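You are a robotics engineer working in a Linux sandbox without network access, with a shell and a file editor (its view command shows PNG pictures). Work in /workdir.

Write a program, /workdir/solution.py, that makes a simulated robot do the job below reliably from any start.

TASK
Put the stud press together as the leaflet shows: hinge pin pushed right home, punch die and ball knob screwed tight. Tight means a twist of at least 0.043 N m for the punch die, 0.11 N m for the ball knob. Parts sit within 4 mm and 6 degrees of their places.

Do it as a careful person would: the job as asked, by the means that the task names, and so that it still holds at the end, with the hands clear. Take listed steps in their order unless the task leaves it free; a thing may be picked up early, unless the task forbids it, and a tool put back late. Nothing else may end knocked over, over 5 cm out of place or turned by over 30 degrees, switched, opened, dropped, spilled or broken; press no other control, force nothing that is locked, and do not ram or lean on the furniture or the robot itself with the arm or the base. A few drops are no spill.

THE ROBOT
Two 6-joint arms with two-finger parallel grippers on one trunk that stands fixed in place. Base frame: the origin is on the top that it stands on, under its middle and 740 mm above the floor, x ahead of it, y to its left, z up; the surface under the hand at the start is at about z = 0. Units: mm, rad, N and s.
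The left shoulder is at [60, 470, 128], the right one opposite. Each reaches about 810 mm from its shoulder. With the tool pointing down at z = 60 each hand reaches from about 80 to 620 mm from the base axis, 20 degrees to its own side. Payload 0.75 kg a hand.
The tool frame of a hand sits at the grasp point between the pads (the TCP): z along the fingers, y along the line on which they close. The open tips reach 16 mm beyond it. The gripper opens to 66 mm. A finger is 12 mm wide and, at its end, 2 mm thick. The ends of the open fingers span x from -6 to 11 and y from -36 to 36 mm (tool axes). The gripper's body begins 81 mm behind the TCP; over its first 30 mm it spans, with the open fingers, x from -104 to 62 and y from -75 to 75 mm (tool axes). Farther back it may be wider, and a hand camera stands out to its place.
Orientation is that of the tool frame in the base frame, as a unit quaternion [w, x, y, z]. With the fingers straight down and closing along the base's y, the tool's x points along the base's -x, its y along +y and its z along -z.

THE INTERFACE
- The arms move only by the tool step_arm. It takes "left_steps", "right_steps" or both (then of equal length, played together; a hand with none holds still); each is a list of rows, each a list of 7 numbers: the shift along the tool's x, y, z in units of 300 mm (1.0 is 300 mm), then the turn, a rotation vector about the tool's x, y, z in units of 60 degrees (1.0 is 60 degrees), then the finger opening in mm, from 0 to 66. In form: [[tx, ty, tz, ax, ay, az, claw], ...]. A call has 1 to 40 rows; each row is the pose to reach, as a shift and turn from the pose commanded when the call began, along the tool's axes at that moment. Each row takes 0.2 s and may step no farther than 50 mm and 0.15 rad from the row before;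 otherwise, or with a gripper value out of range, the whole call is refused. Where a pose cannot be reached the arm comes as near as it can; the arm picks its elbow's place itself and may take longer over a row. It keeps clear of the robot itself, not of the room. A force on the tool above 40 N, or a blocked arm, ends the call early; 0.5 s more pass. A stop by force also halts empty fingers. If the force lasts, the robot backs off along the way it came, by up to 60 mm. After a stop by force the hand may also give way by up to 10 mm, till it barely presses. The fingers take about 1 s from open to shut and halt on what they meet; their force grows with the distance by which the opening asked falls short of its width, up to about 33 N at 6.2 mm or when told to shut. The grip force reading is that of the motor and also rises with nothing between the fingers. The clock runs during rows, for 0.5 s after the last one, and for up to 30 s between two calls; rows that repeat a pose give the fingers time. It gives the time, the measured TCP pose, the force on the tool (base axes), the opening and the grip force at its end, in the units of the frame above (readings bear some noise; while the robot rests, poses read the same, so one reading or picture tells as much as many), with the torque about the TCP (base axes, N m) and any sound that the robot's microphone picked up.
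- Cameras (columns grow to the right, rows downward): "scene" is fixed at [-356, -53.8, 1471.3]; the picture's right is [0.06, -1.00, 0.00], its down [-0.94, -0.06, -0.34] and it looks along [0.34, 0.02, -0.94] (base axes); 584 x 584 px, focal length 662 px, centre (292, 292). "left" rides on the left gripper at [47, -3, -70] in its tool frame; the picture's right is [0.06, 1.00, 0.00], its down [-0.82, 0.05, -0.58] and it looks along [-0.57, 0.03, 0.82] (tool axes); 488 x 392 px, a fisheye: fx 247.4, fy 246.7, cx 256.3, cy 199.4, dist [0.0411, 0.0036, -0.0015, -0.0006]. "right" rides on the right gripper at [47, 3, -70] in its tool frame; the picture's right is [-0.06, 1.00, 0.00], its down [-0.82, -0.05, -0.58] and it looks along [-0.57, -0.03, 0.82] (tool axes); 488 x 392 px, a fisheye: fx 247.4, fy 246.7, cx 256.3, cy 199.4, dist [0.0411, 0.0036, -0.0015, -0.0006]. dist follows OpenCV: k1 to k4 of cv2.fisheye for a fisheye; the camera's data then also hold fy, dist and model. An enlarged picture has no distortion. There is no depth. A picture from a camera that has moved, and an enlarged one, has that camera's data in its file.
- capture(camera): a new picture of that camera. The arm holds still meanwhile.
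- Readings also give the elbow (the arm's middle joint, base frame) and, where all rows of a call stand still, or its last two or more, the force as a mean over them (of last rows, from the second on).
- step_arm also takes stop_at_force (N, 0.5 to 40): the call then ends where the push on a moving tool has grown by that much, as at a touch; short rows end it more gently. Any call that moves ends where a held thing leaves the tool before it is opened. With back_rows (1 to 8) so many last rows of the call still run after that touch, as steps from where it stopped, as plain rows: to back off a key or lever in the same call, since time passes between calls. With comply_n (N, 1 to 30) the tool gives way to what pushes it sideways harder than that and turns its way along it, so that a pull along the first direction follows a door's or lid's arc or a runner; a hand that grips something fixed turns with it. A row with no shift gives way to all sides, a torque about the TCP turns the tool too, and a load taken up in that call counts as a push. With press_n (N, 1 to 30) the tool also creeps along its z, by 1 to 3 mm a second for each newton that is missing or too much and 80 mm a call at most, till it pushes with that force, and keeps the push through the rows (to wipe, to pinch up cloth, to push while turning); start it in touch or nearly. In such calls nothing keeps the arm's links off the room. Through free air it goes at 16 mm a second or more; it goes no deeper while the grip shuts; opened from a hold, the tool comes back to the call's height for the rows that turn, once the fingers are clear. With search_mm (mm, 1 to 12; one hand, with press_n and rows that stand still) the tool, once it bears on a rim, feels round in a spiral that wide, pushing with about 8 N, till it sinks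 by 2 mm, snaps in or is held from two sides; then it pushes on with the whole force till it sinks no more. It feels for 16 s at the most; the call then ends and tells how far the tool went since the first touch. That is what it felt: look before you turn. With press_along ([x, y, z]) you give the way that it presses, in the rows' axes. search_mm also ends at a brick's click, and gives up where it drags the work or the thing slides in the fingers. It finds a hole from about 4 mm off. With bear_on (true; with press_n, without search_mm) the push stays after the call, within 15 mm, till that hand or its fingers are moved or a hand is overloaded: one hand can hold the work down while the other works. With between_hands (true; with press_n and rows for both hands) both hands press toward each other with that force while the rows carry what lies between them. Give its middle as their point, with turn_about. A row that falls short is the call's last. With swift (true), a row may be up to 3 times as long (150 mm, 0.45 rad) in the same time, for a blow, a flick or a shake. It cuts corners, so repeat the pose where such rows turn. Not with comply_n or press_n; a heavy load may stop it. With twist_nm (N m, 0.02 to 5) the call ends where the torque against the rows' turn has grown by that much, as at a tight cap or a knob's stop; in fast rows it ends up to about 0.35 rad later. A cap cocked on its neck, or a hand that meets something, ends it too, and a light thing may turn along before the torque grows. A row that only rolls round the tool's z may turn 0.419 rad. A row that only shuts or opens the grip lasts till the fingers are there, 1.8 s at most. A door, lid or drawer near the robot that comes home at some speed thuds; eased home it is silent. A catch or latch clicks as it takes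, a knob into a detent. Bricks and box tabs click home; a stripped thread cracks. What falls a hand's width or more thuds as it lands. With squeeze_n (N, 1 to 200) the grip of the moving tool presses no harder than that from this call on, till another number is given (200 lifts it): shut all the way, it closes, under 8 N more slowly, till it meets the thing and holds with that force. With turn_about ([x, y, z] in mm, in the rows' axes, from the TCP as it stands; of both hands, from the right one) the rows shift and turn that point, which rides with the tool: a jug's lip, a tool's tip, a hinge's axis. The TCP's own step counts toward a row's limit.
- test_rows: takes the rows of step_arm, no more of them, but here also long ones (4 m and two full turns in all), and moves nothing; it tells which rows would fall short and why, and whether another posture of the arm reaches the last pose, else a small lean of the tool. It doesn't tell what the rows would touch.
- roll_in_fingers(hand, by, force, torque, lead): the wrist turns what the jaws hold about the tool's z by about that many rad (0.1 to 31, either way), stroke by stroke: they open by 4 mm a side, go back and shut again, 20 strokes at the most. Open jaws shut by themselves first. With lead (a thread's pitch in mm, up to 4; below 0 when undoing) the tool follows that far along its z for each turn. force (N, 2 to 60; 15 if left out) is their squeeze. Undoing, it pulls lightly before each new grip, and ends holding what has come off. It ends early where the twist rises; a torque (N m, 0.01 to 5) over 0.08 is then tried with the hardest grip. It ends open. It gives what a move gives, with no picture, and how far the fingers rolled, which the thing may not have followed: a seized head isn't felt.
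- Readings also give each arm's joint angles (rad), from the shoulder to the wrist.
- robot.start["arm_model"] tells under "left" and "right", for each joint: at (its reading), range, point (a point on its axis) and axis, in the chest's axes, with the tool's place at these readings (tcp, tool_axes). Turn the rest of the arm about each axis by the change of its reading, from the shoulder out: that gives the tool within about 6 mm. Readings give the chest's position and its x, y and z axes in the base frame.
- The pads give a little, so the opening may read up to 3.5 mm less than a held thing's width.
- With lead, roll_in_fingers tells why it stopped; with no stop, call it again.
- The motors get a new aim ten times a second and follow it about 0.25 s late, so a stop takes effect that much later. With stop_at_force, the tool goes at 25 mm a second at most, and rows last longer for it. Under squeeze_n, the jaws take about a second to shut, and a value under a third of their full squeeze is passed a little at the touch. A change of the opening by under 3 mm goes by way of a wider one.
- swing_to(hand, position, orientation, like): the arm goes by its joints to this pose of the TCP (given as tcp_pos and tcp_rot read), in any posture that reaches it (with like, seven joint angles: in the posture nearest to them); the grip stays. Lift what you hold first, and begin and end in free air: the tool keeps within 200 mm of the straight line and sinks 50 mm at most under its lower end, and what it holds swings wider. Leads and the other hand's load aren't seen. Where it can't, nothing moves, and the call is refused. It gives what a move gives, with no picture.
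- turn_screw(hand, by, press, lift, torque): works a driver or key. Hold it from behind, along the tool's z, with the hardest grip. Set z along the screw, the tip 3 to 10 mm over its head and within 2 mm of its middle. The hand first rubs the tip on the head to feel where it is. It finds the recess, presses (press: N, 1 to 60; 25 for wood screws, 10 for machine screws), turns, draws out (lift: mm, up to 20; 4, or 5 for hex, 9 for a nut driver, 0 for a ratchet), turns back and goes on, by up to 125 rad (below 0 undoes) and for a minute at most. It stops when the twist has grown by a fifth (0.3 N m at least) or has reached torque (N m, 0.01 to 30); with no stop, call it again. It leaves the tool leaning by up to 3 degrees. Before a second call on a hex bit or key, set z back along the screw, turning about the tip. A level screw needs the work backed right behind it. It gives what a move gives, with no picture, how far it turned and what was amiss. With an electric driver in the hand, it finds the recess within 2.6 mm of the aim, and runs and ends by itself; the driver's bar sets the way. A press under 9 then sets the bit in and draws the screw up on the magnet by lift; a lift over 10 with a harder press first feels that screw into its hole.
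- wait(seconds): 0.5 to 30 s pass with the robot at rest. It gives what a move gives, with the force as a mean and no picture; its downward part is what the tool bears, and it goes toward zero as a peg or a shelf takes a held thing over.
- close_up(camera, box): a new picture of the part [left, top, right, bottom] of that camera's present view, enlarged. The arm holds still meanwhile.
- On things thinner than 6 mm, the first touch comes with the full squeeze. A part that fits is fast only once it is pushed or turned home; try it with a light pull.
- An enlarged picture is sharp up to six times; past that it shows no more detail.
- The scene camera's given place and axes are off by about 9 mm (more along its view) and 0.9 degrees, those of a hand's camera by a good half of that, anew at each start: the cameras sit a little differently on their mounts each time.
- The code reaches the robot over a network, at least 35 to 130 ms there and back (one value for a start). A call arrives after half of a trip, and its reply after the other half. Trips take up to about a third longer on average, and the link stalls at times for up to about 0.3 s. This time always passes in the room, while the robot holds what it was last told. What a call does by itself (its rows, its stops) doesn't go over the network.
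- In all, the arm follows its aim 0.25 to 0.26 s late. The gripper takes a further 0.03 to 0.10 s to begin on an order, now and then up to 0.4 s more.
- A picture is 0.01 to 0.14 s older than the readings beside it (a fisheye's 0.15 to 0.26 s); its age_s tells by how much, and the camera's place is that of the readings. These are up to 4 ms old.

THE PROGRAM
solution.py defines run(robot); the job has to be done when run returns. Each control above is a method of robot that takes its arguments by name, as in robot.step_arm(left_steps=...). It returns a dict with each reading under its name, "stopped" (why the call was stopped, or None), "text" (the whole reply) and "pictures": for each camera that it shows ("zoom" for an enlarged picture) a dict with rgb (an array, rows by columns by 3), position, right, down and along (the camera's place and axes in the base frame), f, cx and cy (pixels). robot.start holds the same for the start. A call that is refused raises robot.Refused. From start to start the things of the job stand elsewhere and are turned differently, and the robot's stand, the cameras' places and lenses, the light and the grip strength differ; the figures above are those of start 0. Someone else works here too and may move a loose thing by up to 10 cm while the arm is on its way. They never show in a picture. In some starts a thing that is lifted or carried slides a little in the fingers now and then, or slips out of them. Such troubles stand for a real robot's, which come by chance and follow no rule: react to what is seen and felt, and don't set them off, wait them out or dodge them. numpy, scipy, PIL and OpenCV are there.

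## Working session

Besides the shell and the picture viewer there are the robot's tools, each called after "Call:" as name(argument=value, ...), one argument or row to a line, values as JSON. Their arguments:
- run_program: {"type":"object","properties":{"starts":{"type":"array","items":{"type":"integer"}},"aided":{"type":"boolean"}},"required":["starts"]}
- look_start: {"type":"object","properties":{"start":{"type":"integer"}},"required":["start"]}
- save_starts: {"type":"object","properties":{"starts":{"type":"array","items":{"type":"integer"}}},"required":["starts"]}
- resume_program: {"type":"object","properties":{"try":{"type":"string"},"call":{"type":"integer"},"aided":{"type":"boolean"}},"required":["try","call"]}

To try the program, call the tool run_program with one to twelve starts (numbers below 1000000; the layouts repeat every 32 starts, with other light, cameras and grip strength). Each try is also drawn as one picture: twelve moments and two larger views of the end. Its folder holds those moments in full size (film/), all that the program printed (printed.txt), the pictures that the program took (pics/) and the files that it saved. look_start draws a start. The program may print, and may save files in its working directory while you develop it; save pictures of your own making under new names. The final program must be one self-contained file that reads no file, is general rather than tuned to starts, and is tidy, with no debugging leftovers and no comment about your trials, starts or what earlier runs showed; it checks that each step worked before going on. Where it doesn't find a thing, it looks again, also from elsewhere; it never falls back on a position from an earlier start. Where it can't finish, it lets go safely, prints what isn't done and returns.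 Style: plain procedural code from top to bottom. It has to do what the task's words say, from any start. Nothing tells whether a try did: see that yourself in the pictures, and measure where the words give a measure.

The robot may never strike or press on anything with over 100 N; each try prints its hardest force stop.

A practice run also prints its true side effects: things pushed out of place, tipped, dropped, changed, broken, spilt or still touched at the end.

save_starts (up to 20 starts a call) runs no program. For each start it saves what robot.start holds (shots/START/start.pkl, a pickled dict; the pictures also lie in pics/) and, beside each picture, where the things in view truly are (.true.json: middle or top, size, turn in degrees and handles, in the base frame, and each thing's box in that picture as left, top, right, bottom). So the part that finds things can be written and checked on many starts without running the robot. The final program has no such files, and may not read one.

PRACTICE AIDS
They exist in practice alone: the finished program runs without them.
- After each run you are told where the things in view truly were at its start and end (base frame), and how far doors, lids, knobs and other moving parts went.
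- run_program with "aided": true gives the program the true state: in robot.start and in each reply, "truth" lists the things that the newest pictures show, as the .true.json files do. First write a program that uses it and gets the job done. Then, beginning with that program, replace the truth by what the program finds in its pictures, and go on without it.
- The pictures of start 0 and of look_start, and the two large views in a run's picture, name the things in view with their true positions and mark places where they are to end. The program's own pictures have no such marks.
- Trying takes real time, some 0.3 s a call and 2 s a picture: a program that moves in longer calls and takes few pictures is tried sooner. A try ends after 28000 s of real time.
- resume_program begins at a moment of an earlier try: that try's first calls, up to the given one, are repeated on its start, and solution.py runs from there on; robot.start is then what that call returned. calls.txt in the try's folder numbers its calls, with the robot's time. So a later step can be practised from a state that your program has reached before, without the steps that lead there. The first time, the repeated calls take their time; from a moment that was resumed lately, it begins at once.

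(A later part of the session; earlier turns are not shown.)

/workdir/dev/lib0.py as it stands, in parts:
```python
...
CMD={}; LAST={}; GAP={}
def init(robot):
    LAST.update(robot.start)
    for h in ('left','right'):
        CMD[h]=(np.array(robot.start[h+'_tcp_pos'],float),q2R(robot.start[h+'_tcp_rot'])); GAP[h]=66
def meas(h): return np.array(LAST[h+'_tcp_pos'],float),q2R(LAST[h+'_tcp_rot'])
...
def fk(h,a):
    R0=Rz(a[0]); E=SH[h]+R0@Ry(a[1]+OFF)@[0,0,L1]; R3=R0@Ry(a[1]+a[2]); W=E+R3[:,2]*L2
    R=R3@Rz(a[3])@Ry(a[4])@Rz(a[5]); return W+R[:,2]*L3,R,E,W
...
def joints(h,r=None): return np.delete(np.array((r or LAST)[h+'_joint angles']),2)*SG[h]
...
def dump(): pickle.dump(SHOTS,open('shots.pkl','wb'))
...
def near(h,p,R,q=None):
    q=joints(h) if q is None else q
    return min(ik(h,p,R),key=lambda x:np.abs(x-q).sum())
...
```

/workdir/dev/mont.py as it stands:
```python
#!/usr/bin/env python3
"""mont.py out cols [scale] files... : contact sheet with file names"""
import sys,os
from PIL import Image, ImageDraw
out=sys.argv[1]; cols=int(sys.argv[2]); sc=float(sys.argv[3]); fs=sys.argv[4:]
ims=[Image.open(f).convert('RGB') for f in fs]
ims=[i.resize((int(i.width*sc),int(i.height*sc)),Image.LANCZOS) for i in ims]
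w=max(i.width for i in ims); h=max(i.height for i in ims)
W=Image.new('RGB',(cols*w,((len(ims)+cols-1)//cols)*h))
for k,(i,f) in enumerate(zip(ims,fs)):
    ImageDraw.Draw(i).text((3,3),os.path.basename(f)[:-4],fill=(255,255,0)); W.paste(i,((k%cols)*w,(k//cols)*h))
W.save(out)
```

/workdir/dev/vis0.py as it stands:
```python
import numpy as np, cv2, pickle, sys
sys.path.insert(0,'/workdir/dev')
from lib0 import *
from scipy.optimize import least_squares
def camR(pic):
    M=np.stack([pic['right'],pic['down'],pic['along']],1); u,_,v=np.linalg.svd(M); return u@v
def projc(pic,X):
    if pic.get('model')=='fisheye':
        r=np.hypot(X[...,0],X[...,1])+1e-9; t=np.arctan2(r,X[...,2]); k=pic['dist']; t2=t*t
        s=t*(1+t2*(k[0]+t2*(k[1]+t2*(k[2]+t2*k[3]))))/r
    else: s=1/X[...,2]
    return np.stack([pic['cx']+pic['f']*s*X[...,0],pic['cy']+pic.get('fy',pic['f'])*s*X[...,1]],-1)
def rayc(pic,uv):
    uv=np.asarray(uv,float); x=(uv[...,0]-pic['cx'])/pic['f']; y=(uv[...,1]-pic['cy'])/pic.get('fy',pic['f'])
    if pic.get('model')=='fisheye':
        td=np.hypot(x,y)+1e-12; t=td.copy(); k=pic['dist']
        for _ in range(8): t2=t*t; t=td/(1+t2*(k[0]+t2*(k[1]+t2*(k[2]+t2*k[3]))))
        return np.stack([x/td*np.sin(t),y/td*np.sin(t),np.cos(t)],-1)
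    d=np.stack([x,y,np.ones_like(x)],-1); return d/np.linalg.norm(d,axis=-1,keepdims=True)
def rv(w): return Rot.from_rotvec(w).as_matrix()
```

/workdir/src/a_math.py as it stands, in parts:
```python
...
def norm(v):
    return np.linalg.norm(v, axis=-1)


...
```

View /tmp/m.png

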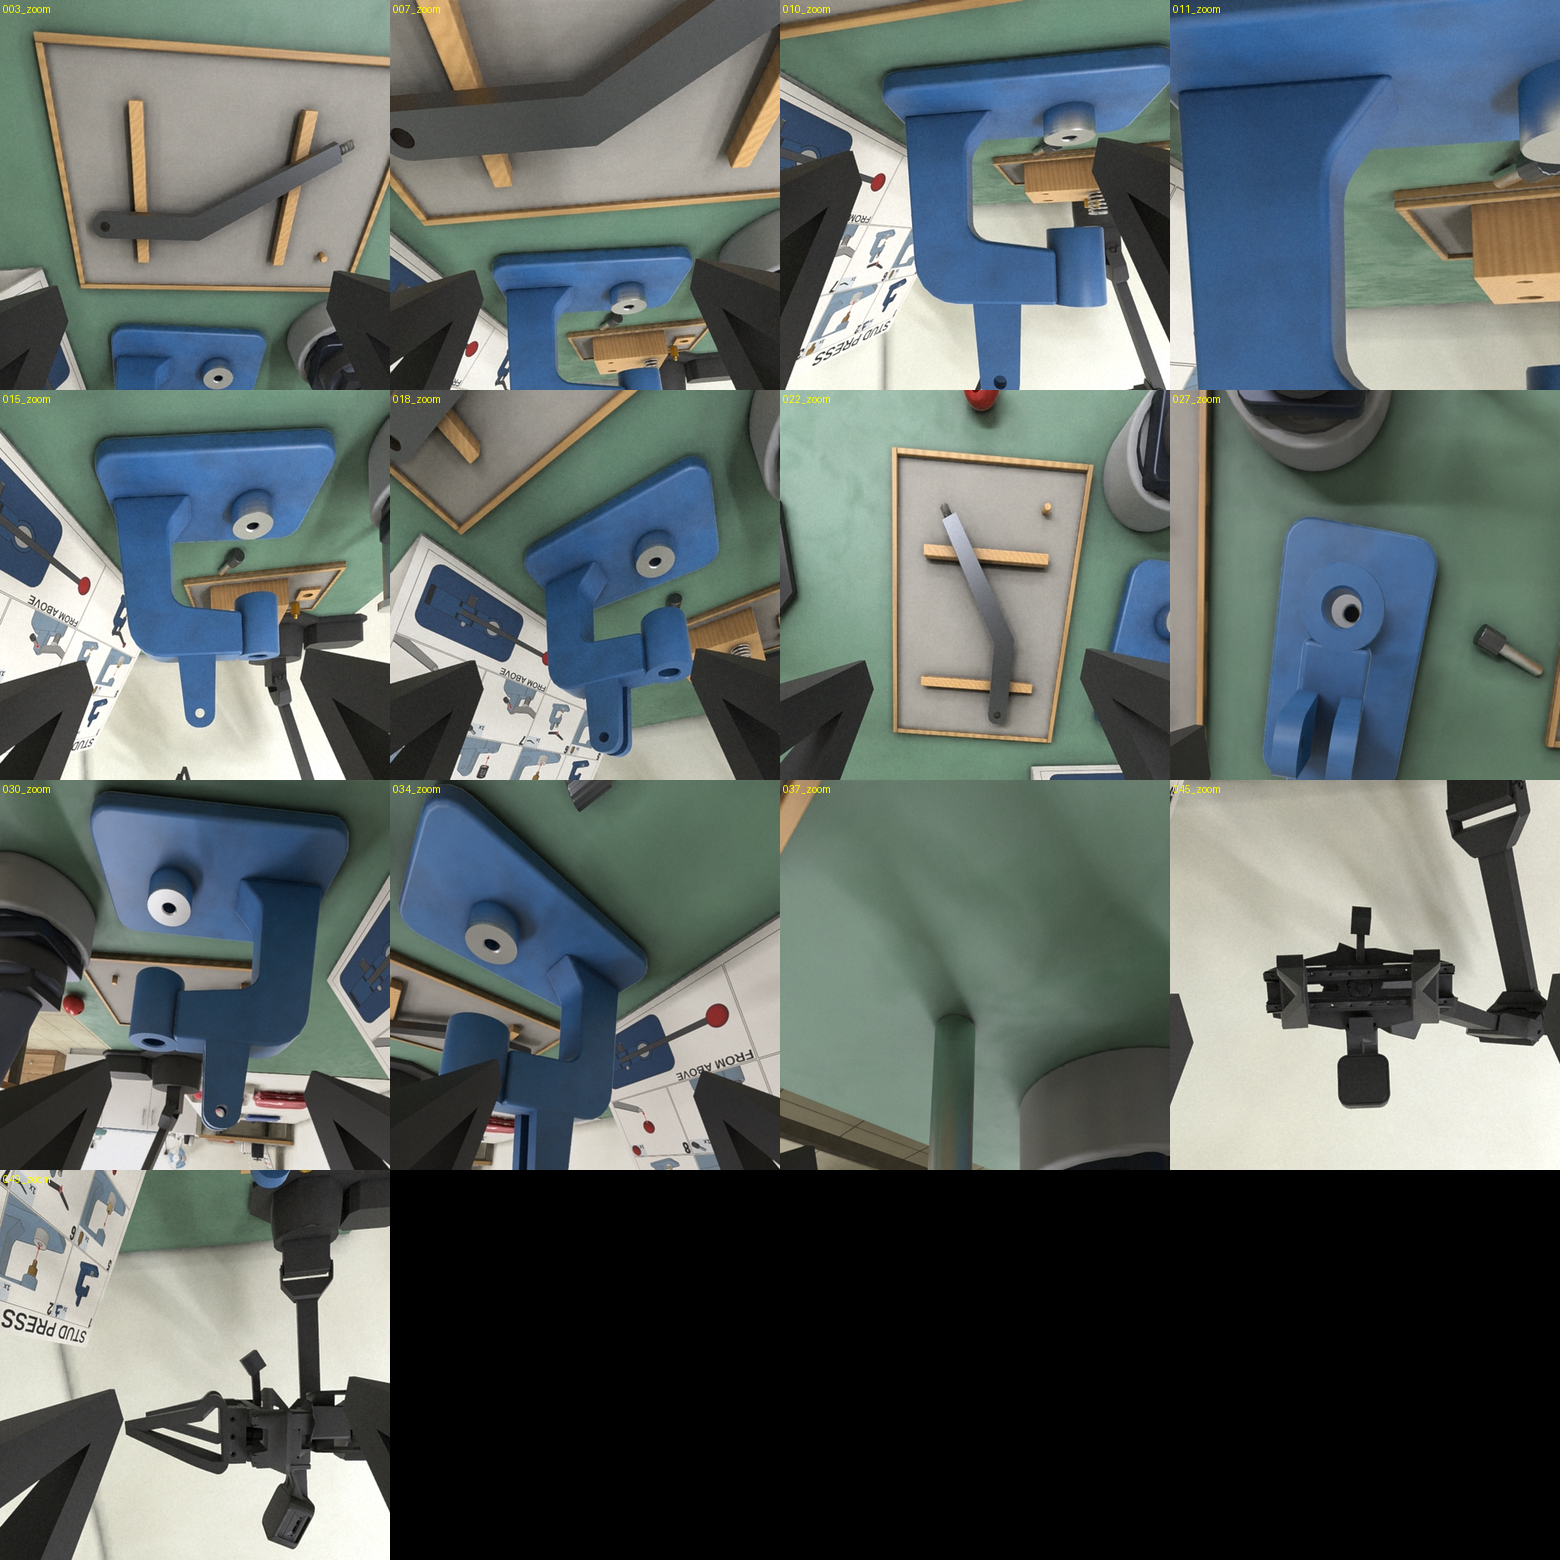

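```bash
cd /workdir && cat dev/leaf.py | head -40; ls /tmp/*.png; python3 dev/mont.py /tmp/m.png 3 1 runs/002_start0/pics/00[1-6]_zoom.png
```

```text
from vis0 import *
S=pickle.load(open('/workdir/runs/004_start0/shots.pkl','rb'))
p=S[0]['pic']; 
c0=np.array([(8.4,124.6),(564.5,143.4),(542.4,468.8),(52.4,450.6)],float)
H=297.
Hm=cv2.getPerspectiveTransform(np.float32([[0,0],[420,0],[420,H],[0,H]]),np.float32(c0))
TEX=cv2.warpPerspective(cv2.cvtColor(p['rgb'],cv2.COLOR_RGB2GRAY),Hm@np.diag([.5,.5,1]),(840,594),flags=cv2.WARP_INVERSE_MAP|cv2.INTER_CUBIC)
TEXB=cv2.GaussianBlur(TEX,(0,0),1.2)
th=np.radians(62)
def leafX(uv,o=(306.5,312,1.5),yaw=0,th=th,sv=1):
    u,v=uv[...,0],(H-uv[...,1])*sv
    X=np.stack([v*np.cos(th),-(u-210),v*np.sin(th)],-1)
    return X@Rz(yaw).T+np.array(o)-[0,210,0]
sift=cv2.SIFT_create()
def match(pic,R,c):
    im=cv2.cvtColor(pic['rgb'],cv2.COLOR_RGB2GRAY)
    U=np.stack(np.meshgrid(np.arange(420.),np.arange(297.)),-1)
    T1=cv2.resize(cv2.GaussianBlur(TEX,(0,0),1.3),(420,297),interpolation=cv2.INTER_NEAREST)
    def nrm(a): a=a.astype(np.float32); m=cv2.GaussianBlur(a,(0,0),8); return np.clip(128+(a-m)/(m+20)*200,0,255).astype(np.uint8)
    for it in range(4):
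        m=projc(pic,(leafX(U)-c)@R).astype(np.float32)
        W=cv2.remap(im,m[...,0],m[...,1],cv2.INTER_CUBIC)
        if it==0:
            k1,d1=sift.detectAndCompute(nrm(T1),None); k2,d2=sift.detectAndCompute(nrm(W),None)
            ms=[a for a,b in cv2.BFMatcher().knnMatch(d1,d2,k=2) if a.distance<0.8*b.distance]
            a=np.float32([k1[x.queryIdx].pt for x in ms]); b=np.float32([k2[x.trainIdx].pt for x in ms])
            if len(a)<8: return None
            _,ok=cv2.findHomography(a,b,cv2.RANSAC,3.0); ok=ok.ravel()>0
        else:
            a=cv2.goodFeaturesToTrack(T1,300,0.03,8)[:,0]
            b,st,e=cv2.calcOpticalFlowPyrLK(nrm(T1),nrm(W),a,None,winSize=(15,15),maxLevel=1)
            ok=(st.ravel()>0)&(e.ravel()<22)&(np.linalg.norm(a-b,axis=1)<4)
        a,b=a[ok].astype(float),b[ok].astype(float)
        if len(a)<8: return None
        px=projc(pic,(leafX(b)-c)@R)
        f=lambda x:(projc(pic,(leafX(a)-c-x[:3])@(rv(x[3:])@R))-px).ravel()
        s=least_squares(f,np.zeros(6),loss='cauchy',f_scale=0.4,x_scale=[1,1,1,.003,.003,.003]); c=c+s.x[:3]; R=rv(s.x[3:])@R
    e=np.linalg.norm(s.fun.reshape(-1,2),axis=1); ok=e<0.8
    return R,c,a[ok],px[ok],np.median(e)
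if __name__=='__main__':
/tmp/f.png
/tmp/m.png
/tmp/m0.png
/tmp/m1.png
/tmp/m2.png
```

View /tmp/m.png

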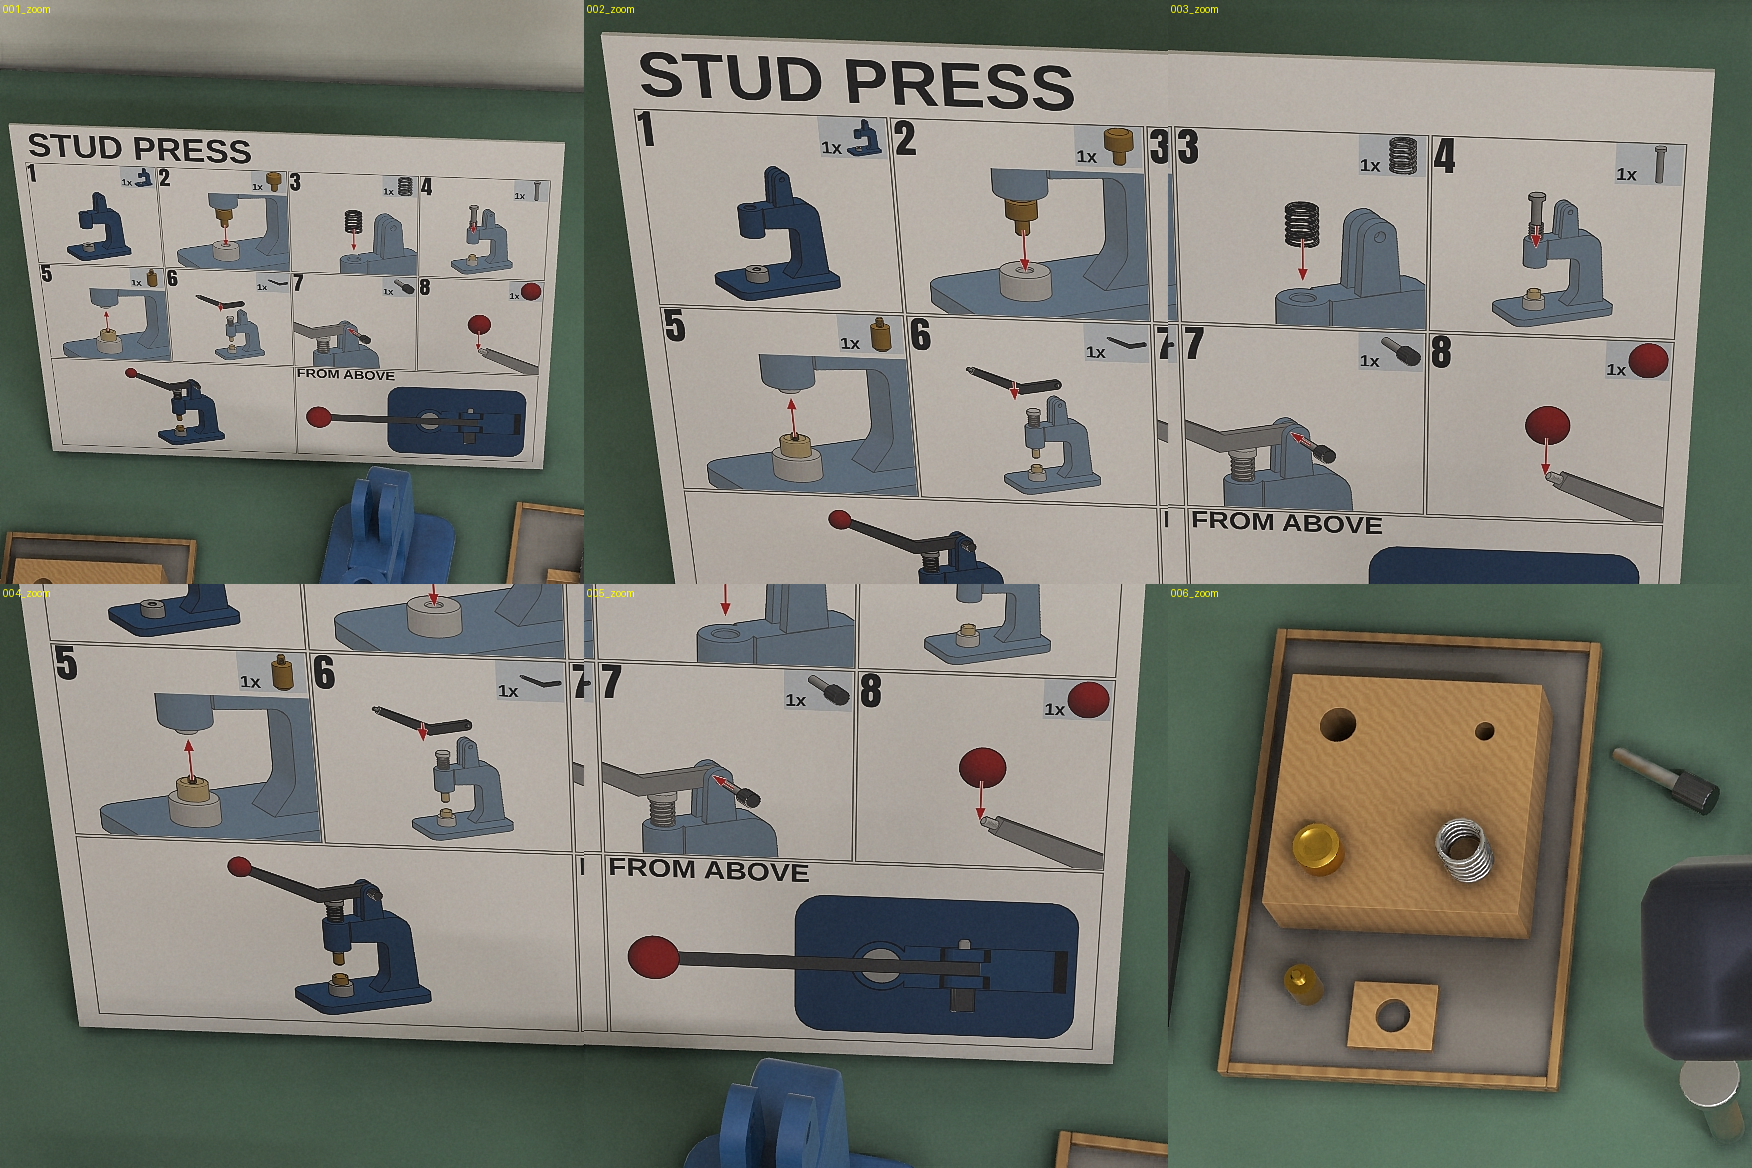

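```bash
cd /workdir && python3 - <<'E'
import pickle,numpy as np
S=pickle.load(open('runs/005_start0/shots.pkl','rb'))
s=S[3]; print({k:v for k,v in s['pic'].items() if k!='rgb'}); print(s['read'])
st=pickle.load(open('shots/2/start.pkl','rb')); print(st.keys()); print(st['arm_model']['right'])
E
python3 dev/mont.py /tmp/m.png 4 0.7 $(for i in $(seq 0 15); do echo shots/$i/pics/000_scene.png; done)
```

```text
{'position': array([254.7, 249.7, 316. ]), 'right': array([0.986 , 0.1516, 0.0694]), 'down': array([ 0.048 , -0.6565,  0.7528]), 'along': array([ 0.1597, -0.7389, -0.6546]), 'f': 247.4, 'cx': 256.3, 'cy': 199.4, 'fy': 246.7, 'dist': array([ 0.0411,  0.0036, -0.0015, -0.0006]), 'model': 'fisheye', 'age_s': 0.23}
{'stopped': None, 't': 7.1, 'left_tcp_pos': [267.5, 188.3, 259.1], 'left_tcp_rot': [0.115, 0.671, 0.731, -0.05], 'left_contact_force': [1.0, -1.1, 3.4], 'left_torque': [0.04, 0.07, -0.09], 'left_finger_gap': 65.9, 'left_finger_force': 0.1, 'left_joint angles': [0.901, -0.188, 0.0, 1.698, 0.061, 1.389, -0.59], 'left_elbow': [61.0, 468.0, 434.1], 'right_tcp_pos': [300.4, -469.7, 324.0], 'right_tcp_rot': [-0.009, 0.002, 1.0, -0.001], 'right_contact_force': [0.8, 0.4, 0.4], 'right_torque': [0.02, 0.06, 0.0], 'right_finger_gap': 65.9, 'right_finger_force': 0.0, 'right_joint angles': [0.003, -0.332, 0.0, 1.59, -0.002, 1.902, 0.005], 'right_elbow': [18.9, -470.2, 431.0], 'chest position': [0.1, -0.0, 128.1], 'chest axes': [[1.0, 0.0, 0.0], [0.0, 1.0, 0.0], [0.0, 0.0, 1.0]], 'arm_model': {'left': {'at': [0.11153, -0.29374, 0.0, 1.43693, 0.00157, 2.01586, 0.10926], 'range': [[-3.05433, 3.05433], [-1.81514, 1.22173], [0.0, 0.0], [0.03491, 3.10669], [-3.05433, 3.05433], [-1.8326, 2.19911], [-3.05433, 3.05433]], 'point': [[60.0, 470.0, -48.0], [60.0, 470.0, 0.0], [60.0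, 470.0, 0.0], [30.3, 473.3, 304.4], [211.2, 453.1, 387.4], [301.6, 442.9, 428.8], [299.8, 443.0, 324.1]], 'axis': [[0.0, 0.0, -1.0], [0.1113, 0.9938, 0.0], [0.0, 0.0, 0.0], [0.1113, 0.9938, 0.0], [-0.9043, 0.1013, -0.4147], [0.1119, 0.9937, -0.0014], [0.0175, -0.0006, 0.9998]], 'slides': [False, False, False, False, False, False, False], 'tcp': [298.2, 443.1, 229.1], 'tool_axes': [[-0.9999, 0.0022, 0.0167], [0.0022, 1.0, 0.0005], [-0.0167, 0.0006, -0.9999]]}, 'right': {'at': [0.00314, -0.33179, 0.0, 1.58895, -0.00227, 1.90258, 0.00471], 'range': [[-3.05433, 3.05433], [-1.81514, 1.22173], [0.0, 0.0], [0.03491, 3.10669], [-3.05433, 3.05433], [-1.8326, 2.19911], [-3.05433, 3.05433]], 'point': [[60.0, -470.0, -48.0], [60.0, -470.0, 0.0], [60.0, -470.0, 0.0], [18.6, -470.1, 303.1], [208.8, -469.5, 364.8], [303.9, -469.2, 395.6], [302.0, -469.5, 290.9]], 'axis': [[0.0, 0.0, 1.0], [-0.0032, 1.0, 0.0], [0.0, 0.0, 0.0], [-0.0032, 1.0, 0.0], [0.9512, 0.003, 0.3085], [-0.0024, 1.0, -0.0022], [-0.0182, -0.0023, -0.9998]], 'slides': [False, False, False, False, False, False, False], 'tcp': [300.4, -469.7, 195.9], 'tool_axes': [[-0.9998, 0.0031, 0.0174], [0.003, 1.0, -0.0023], [-0.0174, -0.0023, -0.9998]]}}, 'left_mean force': [1.21, -0.46, 3.32], 'right_mean force': [0.21, 0.11, 0.28], "left joints allow a turn about the tool's z of": [2.443, -3.491]}
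dict_keys(['stopped', 'text', 't', 'left_tcp_pos', 'left_tcp_rot', 'left_contact_force', 'left_torque', 'left_finger_gap', 'left_finger_force', 'left_joint angles', 'left_elbow', 'right_tcp_pos', 'right_tcp_rot', 'right_contact_force', 'right_torque', 'right_finger_gap', 'right_finger_force', 'right_joint angles', 'right_elbow', 'chest position', 'chest axes', 'pictures', 'arm_model'])
{'at': [0.91333, 0.35535, 0.0, 0.96011, 0.00105, 1.84848, 0.90548], 'range': [[-3.05433, 3.05433], [-1.81514, 1.22173], [0.0, 0.0], [0.03491, 3.10669], [-3.05433, 3.05433], [-1.8326, 2.19911], [-3.05433, 3.05433]], 'point': [[60.0, -470.0, -48.0], [60.0, -470.0, 0.0], [60.0, -470.0, 0.0], [157.9, -343.2, 260.6], [276.2, -190.0, 311.1], [335.3, -113.4, 336.4], [333.8, -115.2, 231.6]], 'axis': [[0.0, 0.0, 1.0], [-0.7915, 0.6111, 0.0], [0.0, 0.0, 0.0], [-0.7915, 0.6111, 0.0], [0.5913, 0.7659, 0.2526], [-0.7917, 0.6109, 0.0009], [-0.0144, -0.0171, -0.9998]], 'slides': [False, False, False, False, False, False, False], 'tcp': [332.5, -116.9, 136.7], 'tool_axes': [[-0.9999, -0.0072, 0.0137], [-0.0075, 0.9998, -0.017], [-0.0136, -0.0171, -0.9998]]}
```

View /tmp/m.png

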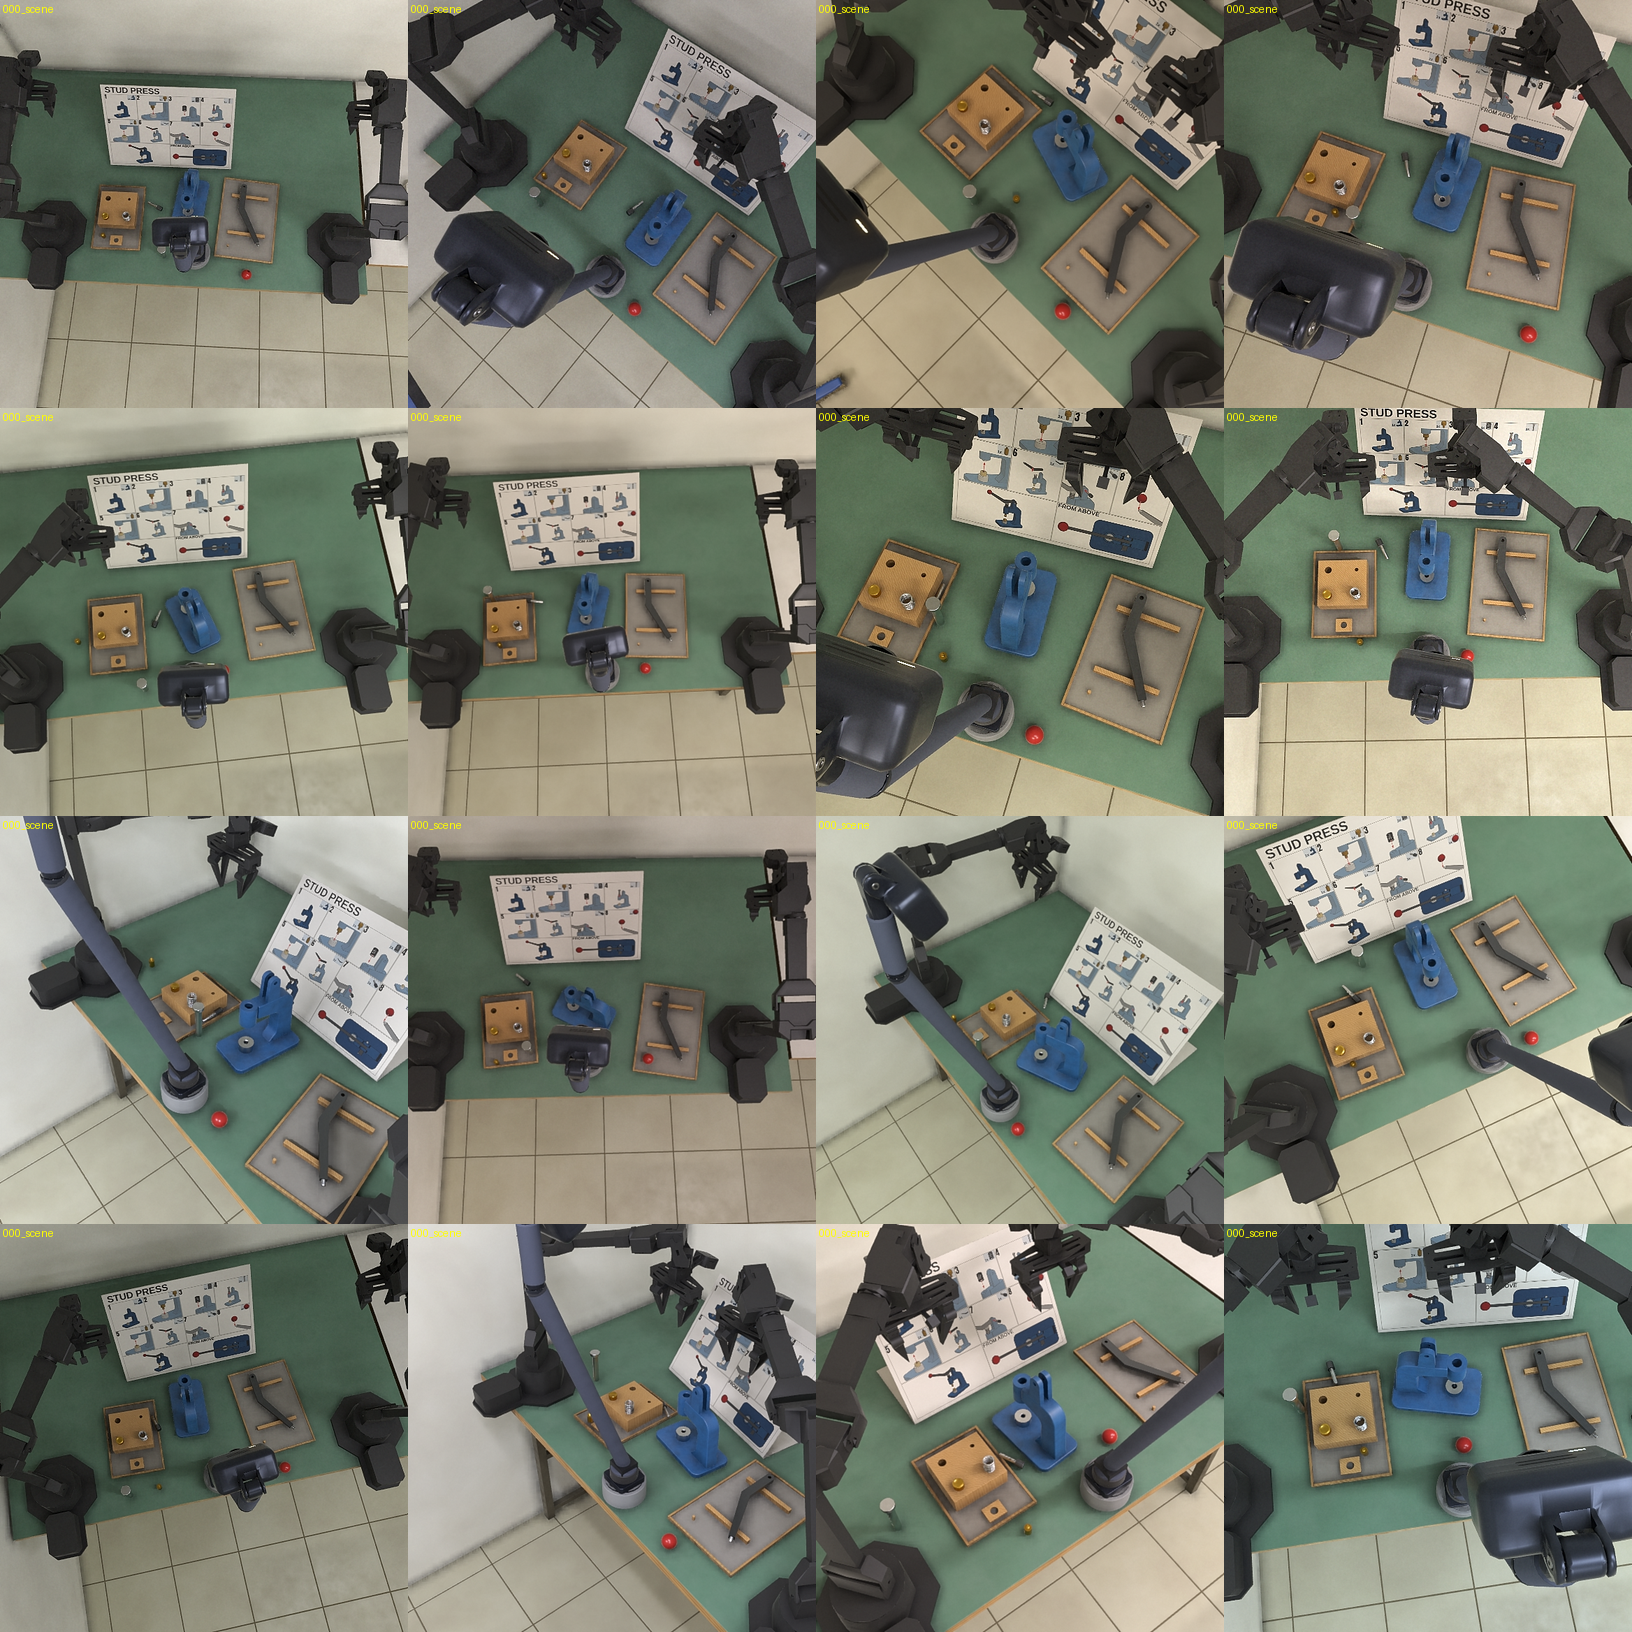

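```bash
cd /workdir && cat > dev/exp1.py <<'E'
def both(robot,Q,hold=1,fine=False):
    P={};n=1
    A0={h:near(h,*CMD[h]) for h in Q}
    while True:
        P={h:[fk(h,A0[h]+(Q[h]-A0[h])*k/n)[:2] for k in range(n+1)] for h in Q}
        if all(np.linalg.norm(p[k][0]-p[k+1][0])<48 and Rot.from_matrix(p[k][1].T@p[k+1][1]).magnitude()<0.145 for p in P.values() for k in range(n)): break
        n+=1
    kw={}
    for h in Q:
        p0,R0=CMD[h]; kw[h+'_steps']=[[*map(float,R0.T@(p-p0)/300),*map(float,Rot.from_matrix(R0.T@R).as_rotvec()/(np.pi/3)),66] for p,R in P[h][1:]+[P[h][-1]]*hold]
        CMD[h]=P[h][-1]
    r=robot.step_arm(**kw); LAST.update(r)
    return {h:dict(cmd=Q[h],q=joints(h),p=meas(h),F=LAST[h+'_contact_force'],T=LAST[h+'_torque'],stopped=r['stopped']) for h in Q}
def run(robot):
    init(robot); rng=np.random.default_rng(1); D=[]
    mir=np.array([-1,1,1,-1,1,-1])
    for k in range(14):
        while True:
            q=np.array([rng.uniform(-.1,.9),rng.uniform(-.9,.7),rng.uniform(.5,2.3),rng.uniform(-1.3,1.3),rng.uniform(.4,1.9),rng.uniform(-1,1)])
            p,R,E,W=fk('right',q)
            if p[2]>330 and W[2]>340 and p[1]<-170 and W[1]<-170 and p[1]>-520 and 140<p[0]<520 and E[1]>-560: break
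        s=rng.choice([-1,1],6); rec=[]
        for d in [0,0.08,0]+[0.005*i for i in range(1,13)]*(k%3==0):
            rec.append((d,s,both(robot,{'right':q+s*d,'left':(q+s*d)*mir})))
        D.append(rec)
    pickle.dump(D,open('fr.pkl','wb'))
E
cat dev/lib0.py dev/exp1.py > solution.py
```

```text
(no output)
```

Call:
run_program(
  starts=[0,5,9],
)

```text
start 0: the program crashed; ended at 47 s after 38 calls; force stops 1, the hardest at 40 N; side effects: none; picture: runs/009_start0/film.png
truly, at the start (base frame, mm): stud press frame middle [172.0, 24.0, 105.0], turned -98.0 degrees; cup die middle [100.0, 295.0, 46.0], turned -90.0 degrees; return spring middle [100.0, 225.0, 61.0], turned -90.0 degrees; ram middle [-11.0, 99.0, 48.0], turned 8.0 degrees; press lever middle [138.0, -178.0, 23.0], turned -77.0 degrees; hinge pin middle [160.0, 144.0, 7.0], turned 156.0 degrees; punch die middle [44.0, 302.0, 21.0], turned -42.0 degrees; ball knob middle [-62.0, -168.0, 15.0], turned 93.0 degrees; die tray middle [115.0, 260.0, 29.0], turned -90.0 degrees; stud press leaflet middle [403.0, 102.0, 133.0], turned -90.0 degrees
truly, at the end (base frame, mm): stud press frame middle [172.0, 24.0, 105.0], turned -98.0 degrees; cup die middle [100.0, 295.0, 46.0], turned -90.0 degrees; return spring middle [100.0, 225.0, 61.0], turned -90.0 degrees; ram middle [-11.0, 99.0, 48.0], turned 8.0 degrees; press lever middle [138.0, -178.0, 23.0], turned -77.0 degrees; hinge pin middle [160.0, 144.0, 7.0], turned 156.0 degrees; punch die middle [44.0, 302.0, 21.0], turned -42.0 degrees; ball knob middle [-62.0, -168.0, 15.0], turned 93.0 degrees
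Traceback (most recent call last):
  File "solution.py", line 122, in run
    rec.append((d,s,both(robot,{'right':q+s*d,'left':(q+s*d)*mir})))
                    ~~~~^^^^^^^^^^^^^^^^^^^^^^^^^^^^^^^^^^^^^^^^^^
  File "solution.py", line 101, in both
    A0={h:near(h,*CMD[h]) for h in Q}
          ~~~~^^^^^^^^^^^
  File "solution.py", line 86, in near
    return min(ik(h,p,R),key=lambda x:np.abs(x-q).sum())
ValueError: min() iterable argument is empty

start 5: the program crashed; ended at 46 s after 38 calls; force stops 0; side effects: none; picture: runs/009_start5/film.png
truly, at the start (base frame, mm): stud press frame middle [204.0, 35.0, 105.0], turned -103.0 degrees; cup die middle [141.0, 316.0, 46.0], turned -87.0 degrees; return spring middle [145.0, 246.0, 61.0], turned -87.0 degrees; ram middle [248.0, 331.0, 54.0], turned 147.0 degrees; press lever middle [195.0, -181.0, 23.0], turned -76.0 degrees; hinge pin middle [243.0, 206.0, 14.0], turned 171.0 degrees; punch die middle [100.0, 306.0, 21.0], turned -19.0 degrees; ball knob middle [11.0, -128.0, 16.0], turned 28.0 degrees; die tray middle [158.0, 282.0, 29.0], turned -87.0 degrees; stud press leaflet middle [462.0, 78.0, 133.0], turned -88.0 degrees
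truly, at the end (base frame, mm): stud press frame middle [204.0, 35.0, 105.0], turned -103.0 degrees; cup die middle [141.0, 316.0, 46.0], turned -87.0 degrees; return spring middle [145.0, 246.0, 61.0], turned -87.0 degrees; ram middle [248.0, 331.0, 54.0], turned 147.0 degrees; press lever middle [195.0, -181.0, 23.0], turned -76.0 degrees; hinge pin middle [243.0, 206.0, 14.0], turned 171.0 degrees; punch die middle [100.0, 306.0, 21.0], turned -19.0 degrees; ball knob middle [11.0, -128.0, 16.0], turned 28.0 degrees
Traceback (most recent call last):
  File "solution.py", line 122, in run
    rec.append((d,s,both(robot,{'right':q+s*d,'left':(q+s*d)*mir})))
                    ~~~~^^^^^^^^^^^^^^^^^^^^^^^^^^^^^^^^^^^^^^^^^^
  File "solution.py", line 101, in both
    A0={h:near(h,*CMD[h]) for h in Q}
          ~~~~^^^^^^^^^^^
  File "solution.py", line 86, in near
    return min(ik(h,p,R),key=lambda x:np.abs(x-q).sum())
ValueError: min() iterable argument is empty

start 9: the program crashed; ended at 46 s after 38 calls; force stops 0; side effects: none; picture: runs/009_start9/film.png
truly, at the start (base frame, mm): stud press frame middle [149.0, 8.0, 105.0], turned 153.0 degrees; cup die middle [84.0, 269.0, 46.0], turned -85.0 degrees; return spring middle [90.0, 199.0, 61.0], turned -85.0 degrees; ram middle [27.0, 168.0, 54.0], turned -159.0 degrees; press lever middle [98.0, -259.0, 23.0], turned -82.0 degrees; hinge pin middle [262.0, 198.0, 7.0], turned -40.0 degrees; punch die middle [-1.0, 266.0, 21.0], turned 160.0 degrees; ball knob middle [-1.0, -179.0, 22.0], turned -100.0 degrees; die tray middle [102.0, 235.0, 29.0], turned -85.0 degrees; stud press leaflet middle [414.0, 41.0, 133.0], turned -89.0 degrees; lever tray middle [88.0, -250.0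, 9.0], turned -100.0 degrees
truly, at the end (base frame, mm): stud press frame middle [149.0, 8.0, 105.0], turned 153.0 degrees; cup die middle [84.0, 269.0, 46.0], turned -85.0 degrees; return spring middle [90.0, 199.0, 61.0], turned -85.0 degrees; ram middle [27.0, 168.0, 54.0], turned -159.0 degrees; press lever middle [98.0, -259.0, 23.0], turned -82.0 degrees; hinge pin middle [262.0, 198.0, 7.0], turned -40.0 degrees; punch die middle [-1.0, 266.0, 21.0], turned 160.0 degrees; ball knob middle [-1.0, -179.0, 22.0], turned -100.0 degrees
Traceback (most recent call last):
  File "solution.py", line 122, in run
    rec.append((d,s,both(robot,{'right':q+s*d,'left':(q+s*d)*mir})))
                    ~~~~^^^^^^^^^^^^^^^^^^^^^^^^^^^^^^^^^^^^^^^^^^
  File "solution.py", line 101, in both
    A0={h:near(h,*CMD[h]) for h in Q}
          ~~~~^^^^^^^^^^^
  File "solution.py", line 86, in near
    return min(ik(h,p,R),key=lambda x:np.abs(x-q).sum())
ValueError: min() iterable argument is empty
```

```bash
cd /workdir && cat runs/009_start0/calls.txt | tr '\n' ';'; echo; cat runs/009_start5/calls.txt | tr '\n' ';'; python3 - <<'E'
exec(open('/workdir/dev/lib0.py').read())
rng=np.random.default_rng(1)
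for k in range(8):
        while True:
            q=np.array([rng.uniform(-.1,.9),rng.uniform(-.9,.7),rng.uniform(.5,2.3),rng.uniform(-1.3,1.3),rng.uniform(.4,1.9),rng.uniform(-1,1)])
            p,R,E,W=fk('right',q)
            if p[2]>330 and W[2]>340 and p[1]<-170 and W[1]<-170 and p[1]>-520 and 140<p[0]<520 and E[1]>-560: break
        s=rng.choice([-1,1],6); print(k,q,p,E,W)
E
```

```text
1 3.0 s step_arm;2 4.1 s step_arm;3 5.3 s step_arm;4 6.2 s step_arm;5 7.2 s step_arm;6 8.1 s step_arm;7 9.2 s step_arm;8 10.1 s step_arm;9 11.1 s step_arm;10 12.0 s step_arm;11 13.0 s step_arm;12 14.0 s step_arm;13 14.9 s step_arm;14 15.9 s step_arm;15 16.8 s step_arm;16 19.9 s step_arm;17 21.1 s step_arm;18 22.1 s step_arm;19 23.1 s step_arm;20 25.7 s step_arm;21 27.1 s step_arm;22 28.9 s step_arm;23 30.1 s step_arm;24 31.4 s step_arm;25 32.4 s step_arm;26 33.4 s step_arm;27 34.3 s step_arm;28 35.3 s step_arm;29 36.2 s step_arm;30 37.2 s step_arm;31 38.1 s step_arm;32 39.1 s step_arm;33 40.1 s step_arm;34 41.1 s step_arm;35 42.0 s step_arm;36 43.0 s step_arm;37 45.5 s step_arm;38 46.4 s step_arm;
1 2.8 s step_arm;2 4.0 s step_arm;3 5.1 s step_arm;4 6.1 s step_arm;5 7.1 s step_arm;6 8.1 s step_arm;7 9.1 s step_arm;8 10.0 s step_arm;9 11.0 s step_arm;10 12.0 s step_arm;11 13.0 s step_arm;12 14.0 s step_arm;13 14.9 s step_arm;14 15.9 s step_arm;15 16.9 s step_arm;16 20.5 s step_arm;17 21.8 s step_arm;18 25.1 s step_arm;19 26.5 s step_arm;20 27.5 s step_arm;21 28.4 s step_arm;22 29.6 s step_arm;23 30.5 s step_arm;24 31.7 s step_arm;25 32.7 s step_arm;26 33.6 s step_arm;27 34.6 s step_arm;28 35.6 s step_arm;29 36.6 s step_arm;30 37.5 s step_arm;31 38.5 s step_arm;32 39.5 s step_arm;33 40.5 s step_arm;34 41.4 s step_arm;35 42.4 s step_arm;36 43.4 s step_arm;37 45.6 s step_arm;38 46.4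 s step_arm;0 [ 0.73 -0.25  1.49 -1.23  1.53  0.08] [ 407.73 -412.08  468.91] [  48.77 -480.    433.53] [ 260.85 -291.08  529.8 ]
1 [ 0.35 -0.69  1.23 -0.77  0.79  0.5 ] [ 253.9  -504.24  722.87] [ -74.92 -519.78  397.99] [  69.75 -466.4   655.2 ]
2 [ 0.42 -0.71  1.62  0.72  1.32  0.83] [ 203.75 -267.07  494.17] [ -78.67 -531.27  393.69] [ 137.51 -435.75  578.31]
3 [ 0.69 -0.59  1.94 -0.8   0.52  0.71] [ 382.55 -298.08  445.69] [ -31.51 -545.08  410.07] [ 194.76 -359.44  475.51]
4 [ 0.17 -0.89  1.66  0.57  1.65 -0.44] [ 162.   -342.67  449.17] [-132.37 -503.82  363.43] [  74.02 -467.53  577.97]
5 [ 0.06 -0.3   1.07  0.5   0.67 -0.21] [ 419.91 -387.58  684.34] [  28.41 -472.04  432.26] [ 236.83 -458.58  647.48]
6 [ 0.9  -0.51  0.96 -1.11  0.79  0.53] [ 255.35 -428.6   788.21] [   0.85 -543.95  418.87] [  82.58 -441.77  688.72]
7 [ 0.27 -0.18  1.16 -1.01  0.7  -0.43] [ 491.75 -466.75  629.23] [  64.   -468.92  433.87] [ 304.25 -403.71  601.1 ]
```

View /workdir/runs/009_start0/film.png

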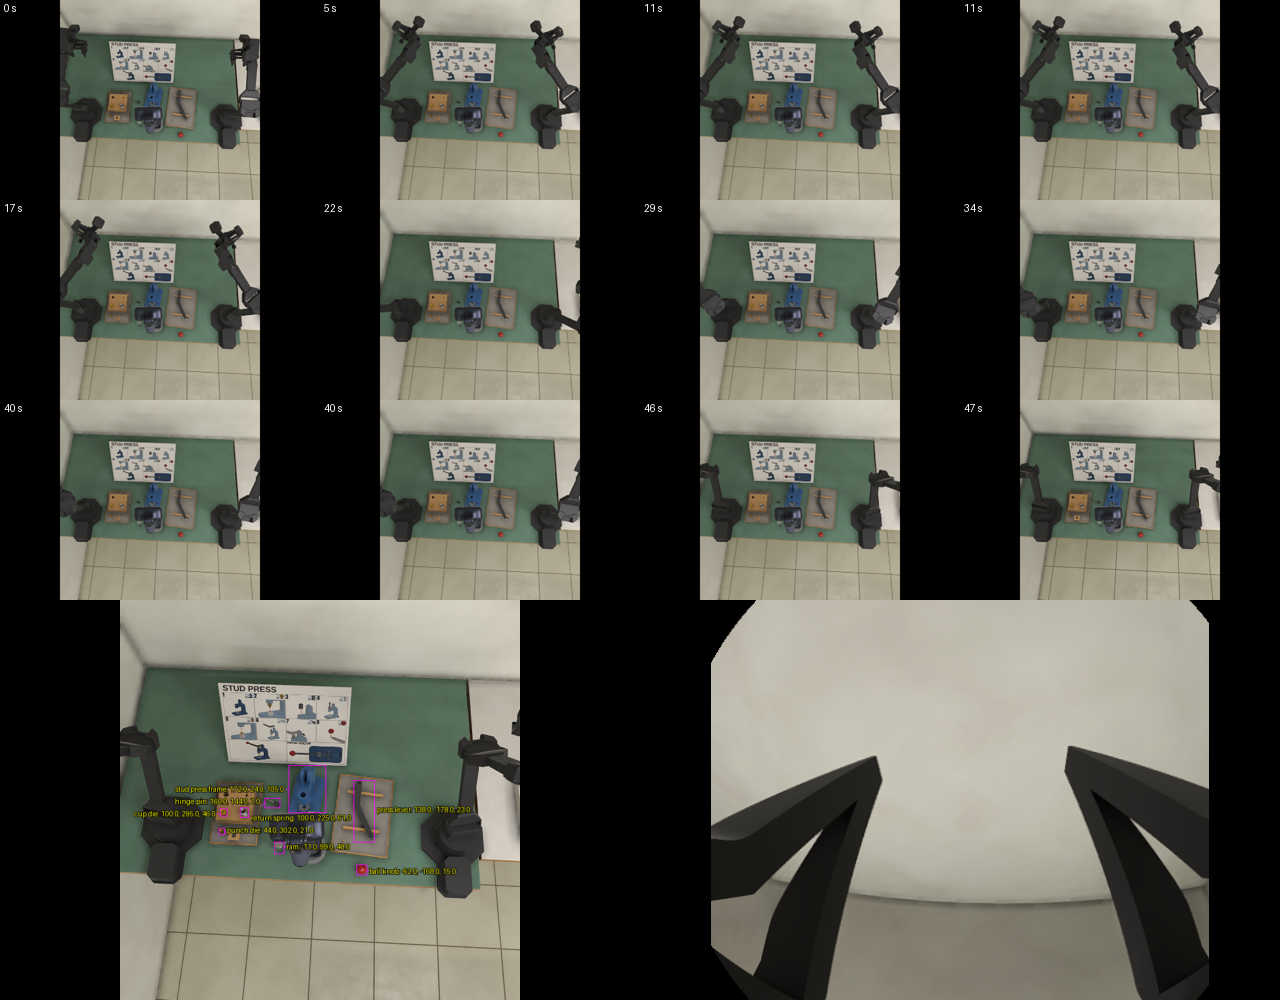

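```bash
cd /workdir && sed -i 's/if p\[2\]>330 and W\[2\]>340/if W[0]>200 and p[2]<520 and p[2]>330 and W[2]>340/' dev/exp1.py && cat dev/lib0.py dev/exp1.py > solution.py
```

```text
(no output)
```

Call:
run_program(
  starts=[5,9],
)

```text
start 5: the program ran to its end; ended at 131 s after 102 calls; force stops 0; side effects: none; picture: runs/010_start5/film.png
truly, at the start (base frame, mm): stud press frame middle [204.0, 35.0, 105.0], turned -103.0 degrees; cup die middle [141.0, 316.0, 46.0], turned -87.0 degrees; return spring middle [145.0, 246.0, 61.0], turned -87.0 degrees; ram middle [248.0, 331.0, 54.0], turned 147.0 degrees; press lever middle [195.0, -181.0, 23.0], turned -76.0 degrees; hinge pin middle [243.0, 206.0, 14.0], turned 171.0 degrees; punch die middle [100.0, 306.0, 21.0], turned -19.0 degrees; ball knob middle [11.0, -128.0, 16.0], turned 28.0 degrees; die tray middle [158.0, 282.0, 29.0], turned -87.0 degrees; stud press leaflet middle [462.0, 78.0, 133.0], turned -88.0 degrees
truly, at the end (base frame, mm): stud press frame middle [204.0, 35.0, 105.0], turned -103.0 degrees; cup die middle [141.0, 316.0, 46.0], turned -87.0 degrees; return spring middle [145.0, 246.0, 61.0], turned -87.0 degrees; ram middle [248.0, 331.0, 54.0], turned 147.0 degrees; press lever middle [195.0, -181.0, 23.0], turned -76.0 degrees; hinge pin middle [243.0, 206.0, 14.0], turned 171.0 degrees; punch die middle [100.0, 306.0, 21.0], turned -19.0 degrees; ball knob middle [11.0, -128.0, 16.0], turned 28.0 degrees; die tray middle [158.0, 282.0, 29.0], turned -87.0 degrees; lever tray middle [184.0, -174.0, 9.0], turned -93.0 degrees; stud press leaflet middle [462.0, 78.0, 133.0], turned -88.0 degrees

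start 9: the program ran to its end; ended at 133 s after 102 calls; force stops 0; side effects: none; picture: runs/010_start9/film.png
truly, at the start (base frame, mm): stud press frame middle [149.0, 8.0, 105.0], turned 153.0 degrees; cup die middle [84.0, 269.0, 46.0], turned -85.0 degrees; return spring middle [90.0, 199.0, 61.0], turned -85.0 degrees; ram middle [27.0, 168.0, 54.0], turned -159.0 degrees; press lever middle [98.0, -259.0, 23.0], turned -82.0 degrees; hinge pin middle [262.0, 198.0, 7.0], turned -40.0 degrees; punch die middle [-1.0, 266.0, 21.0], turned 160.0 degrees; ball knob middle [-1.0, -179.0, 22.0], turned -100.0 degrees; die tray middle [102.0, 235.0, 29.0], turned -85.0 degrees; stud press leaflet middle [414.0, 41.0, 133.0], turned -89.0 degrees; lever tray middle [88.0, -250.0, 9.0], turned -100.0 degrees
truly, at the end (base frame, mm): stud press frame middle [149.0, 8.0, 105.0], turned 153.0 degrees; cup die middle [84.0, 269.0, 46.0], turned -85.0 degrees; return spring middle [90.0, 199.0, 61.0], turned -85.0 degrees; ram middle [27.0, 168.0, 54.0], turned -159.0 degrees; press lever middle [98.0, -259.0, 23.0], turned -82.0 degrees; hinge pin middle [262.0, 198.0, 7.0], turned -40.0 degrees; punch die middle [-1.0, 266.0, 21.0], turned 160.0 degrees; ball knob middle [-1.0, -179.0, 22.0], turned -100.0 degrees; die tray middle [102.0, 235.0, 29.0], turned -85.0 degrees; lever tray middle [88.0, -250.0, 9.0], turned -100.0 degrees; stud press leaflet middle [414.0, 41.0, 133.0], turned -89.0 degrees
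```

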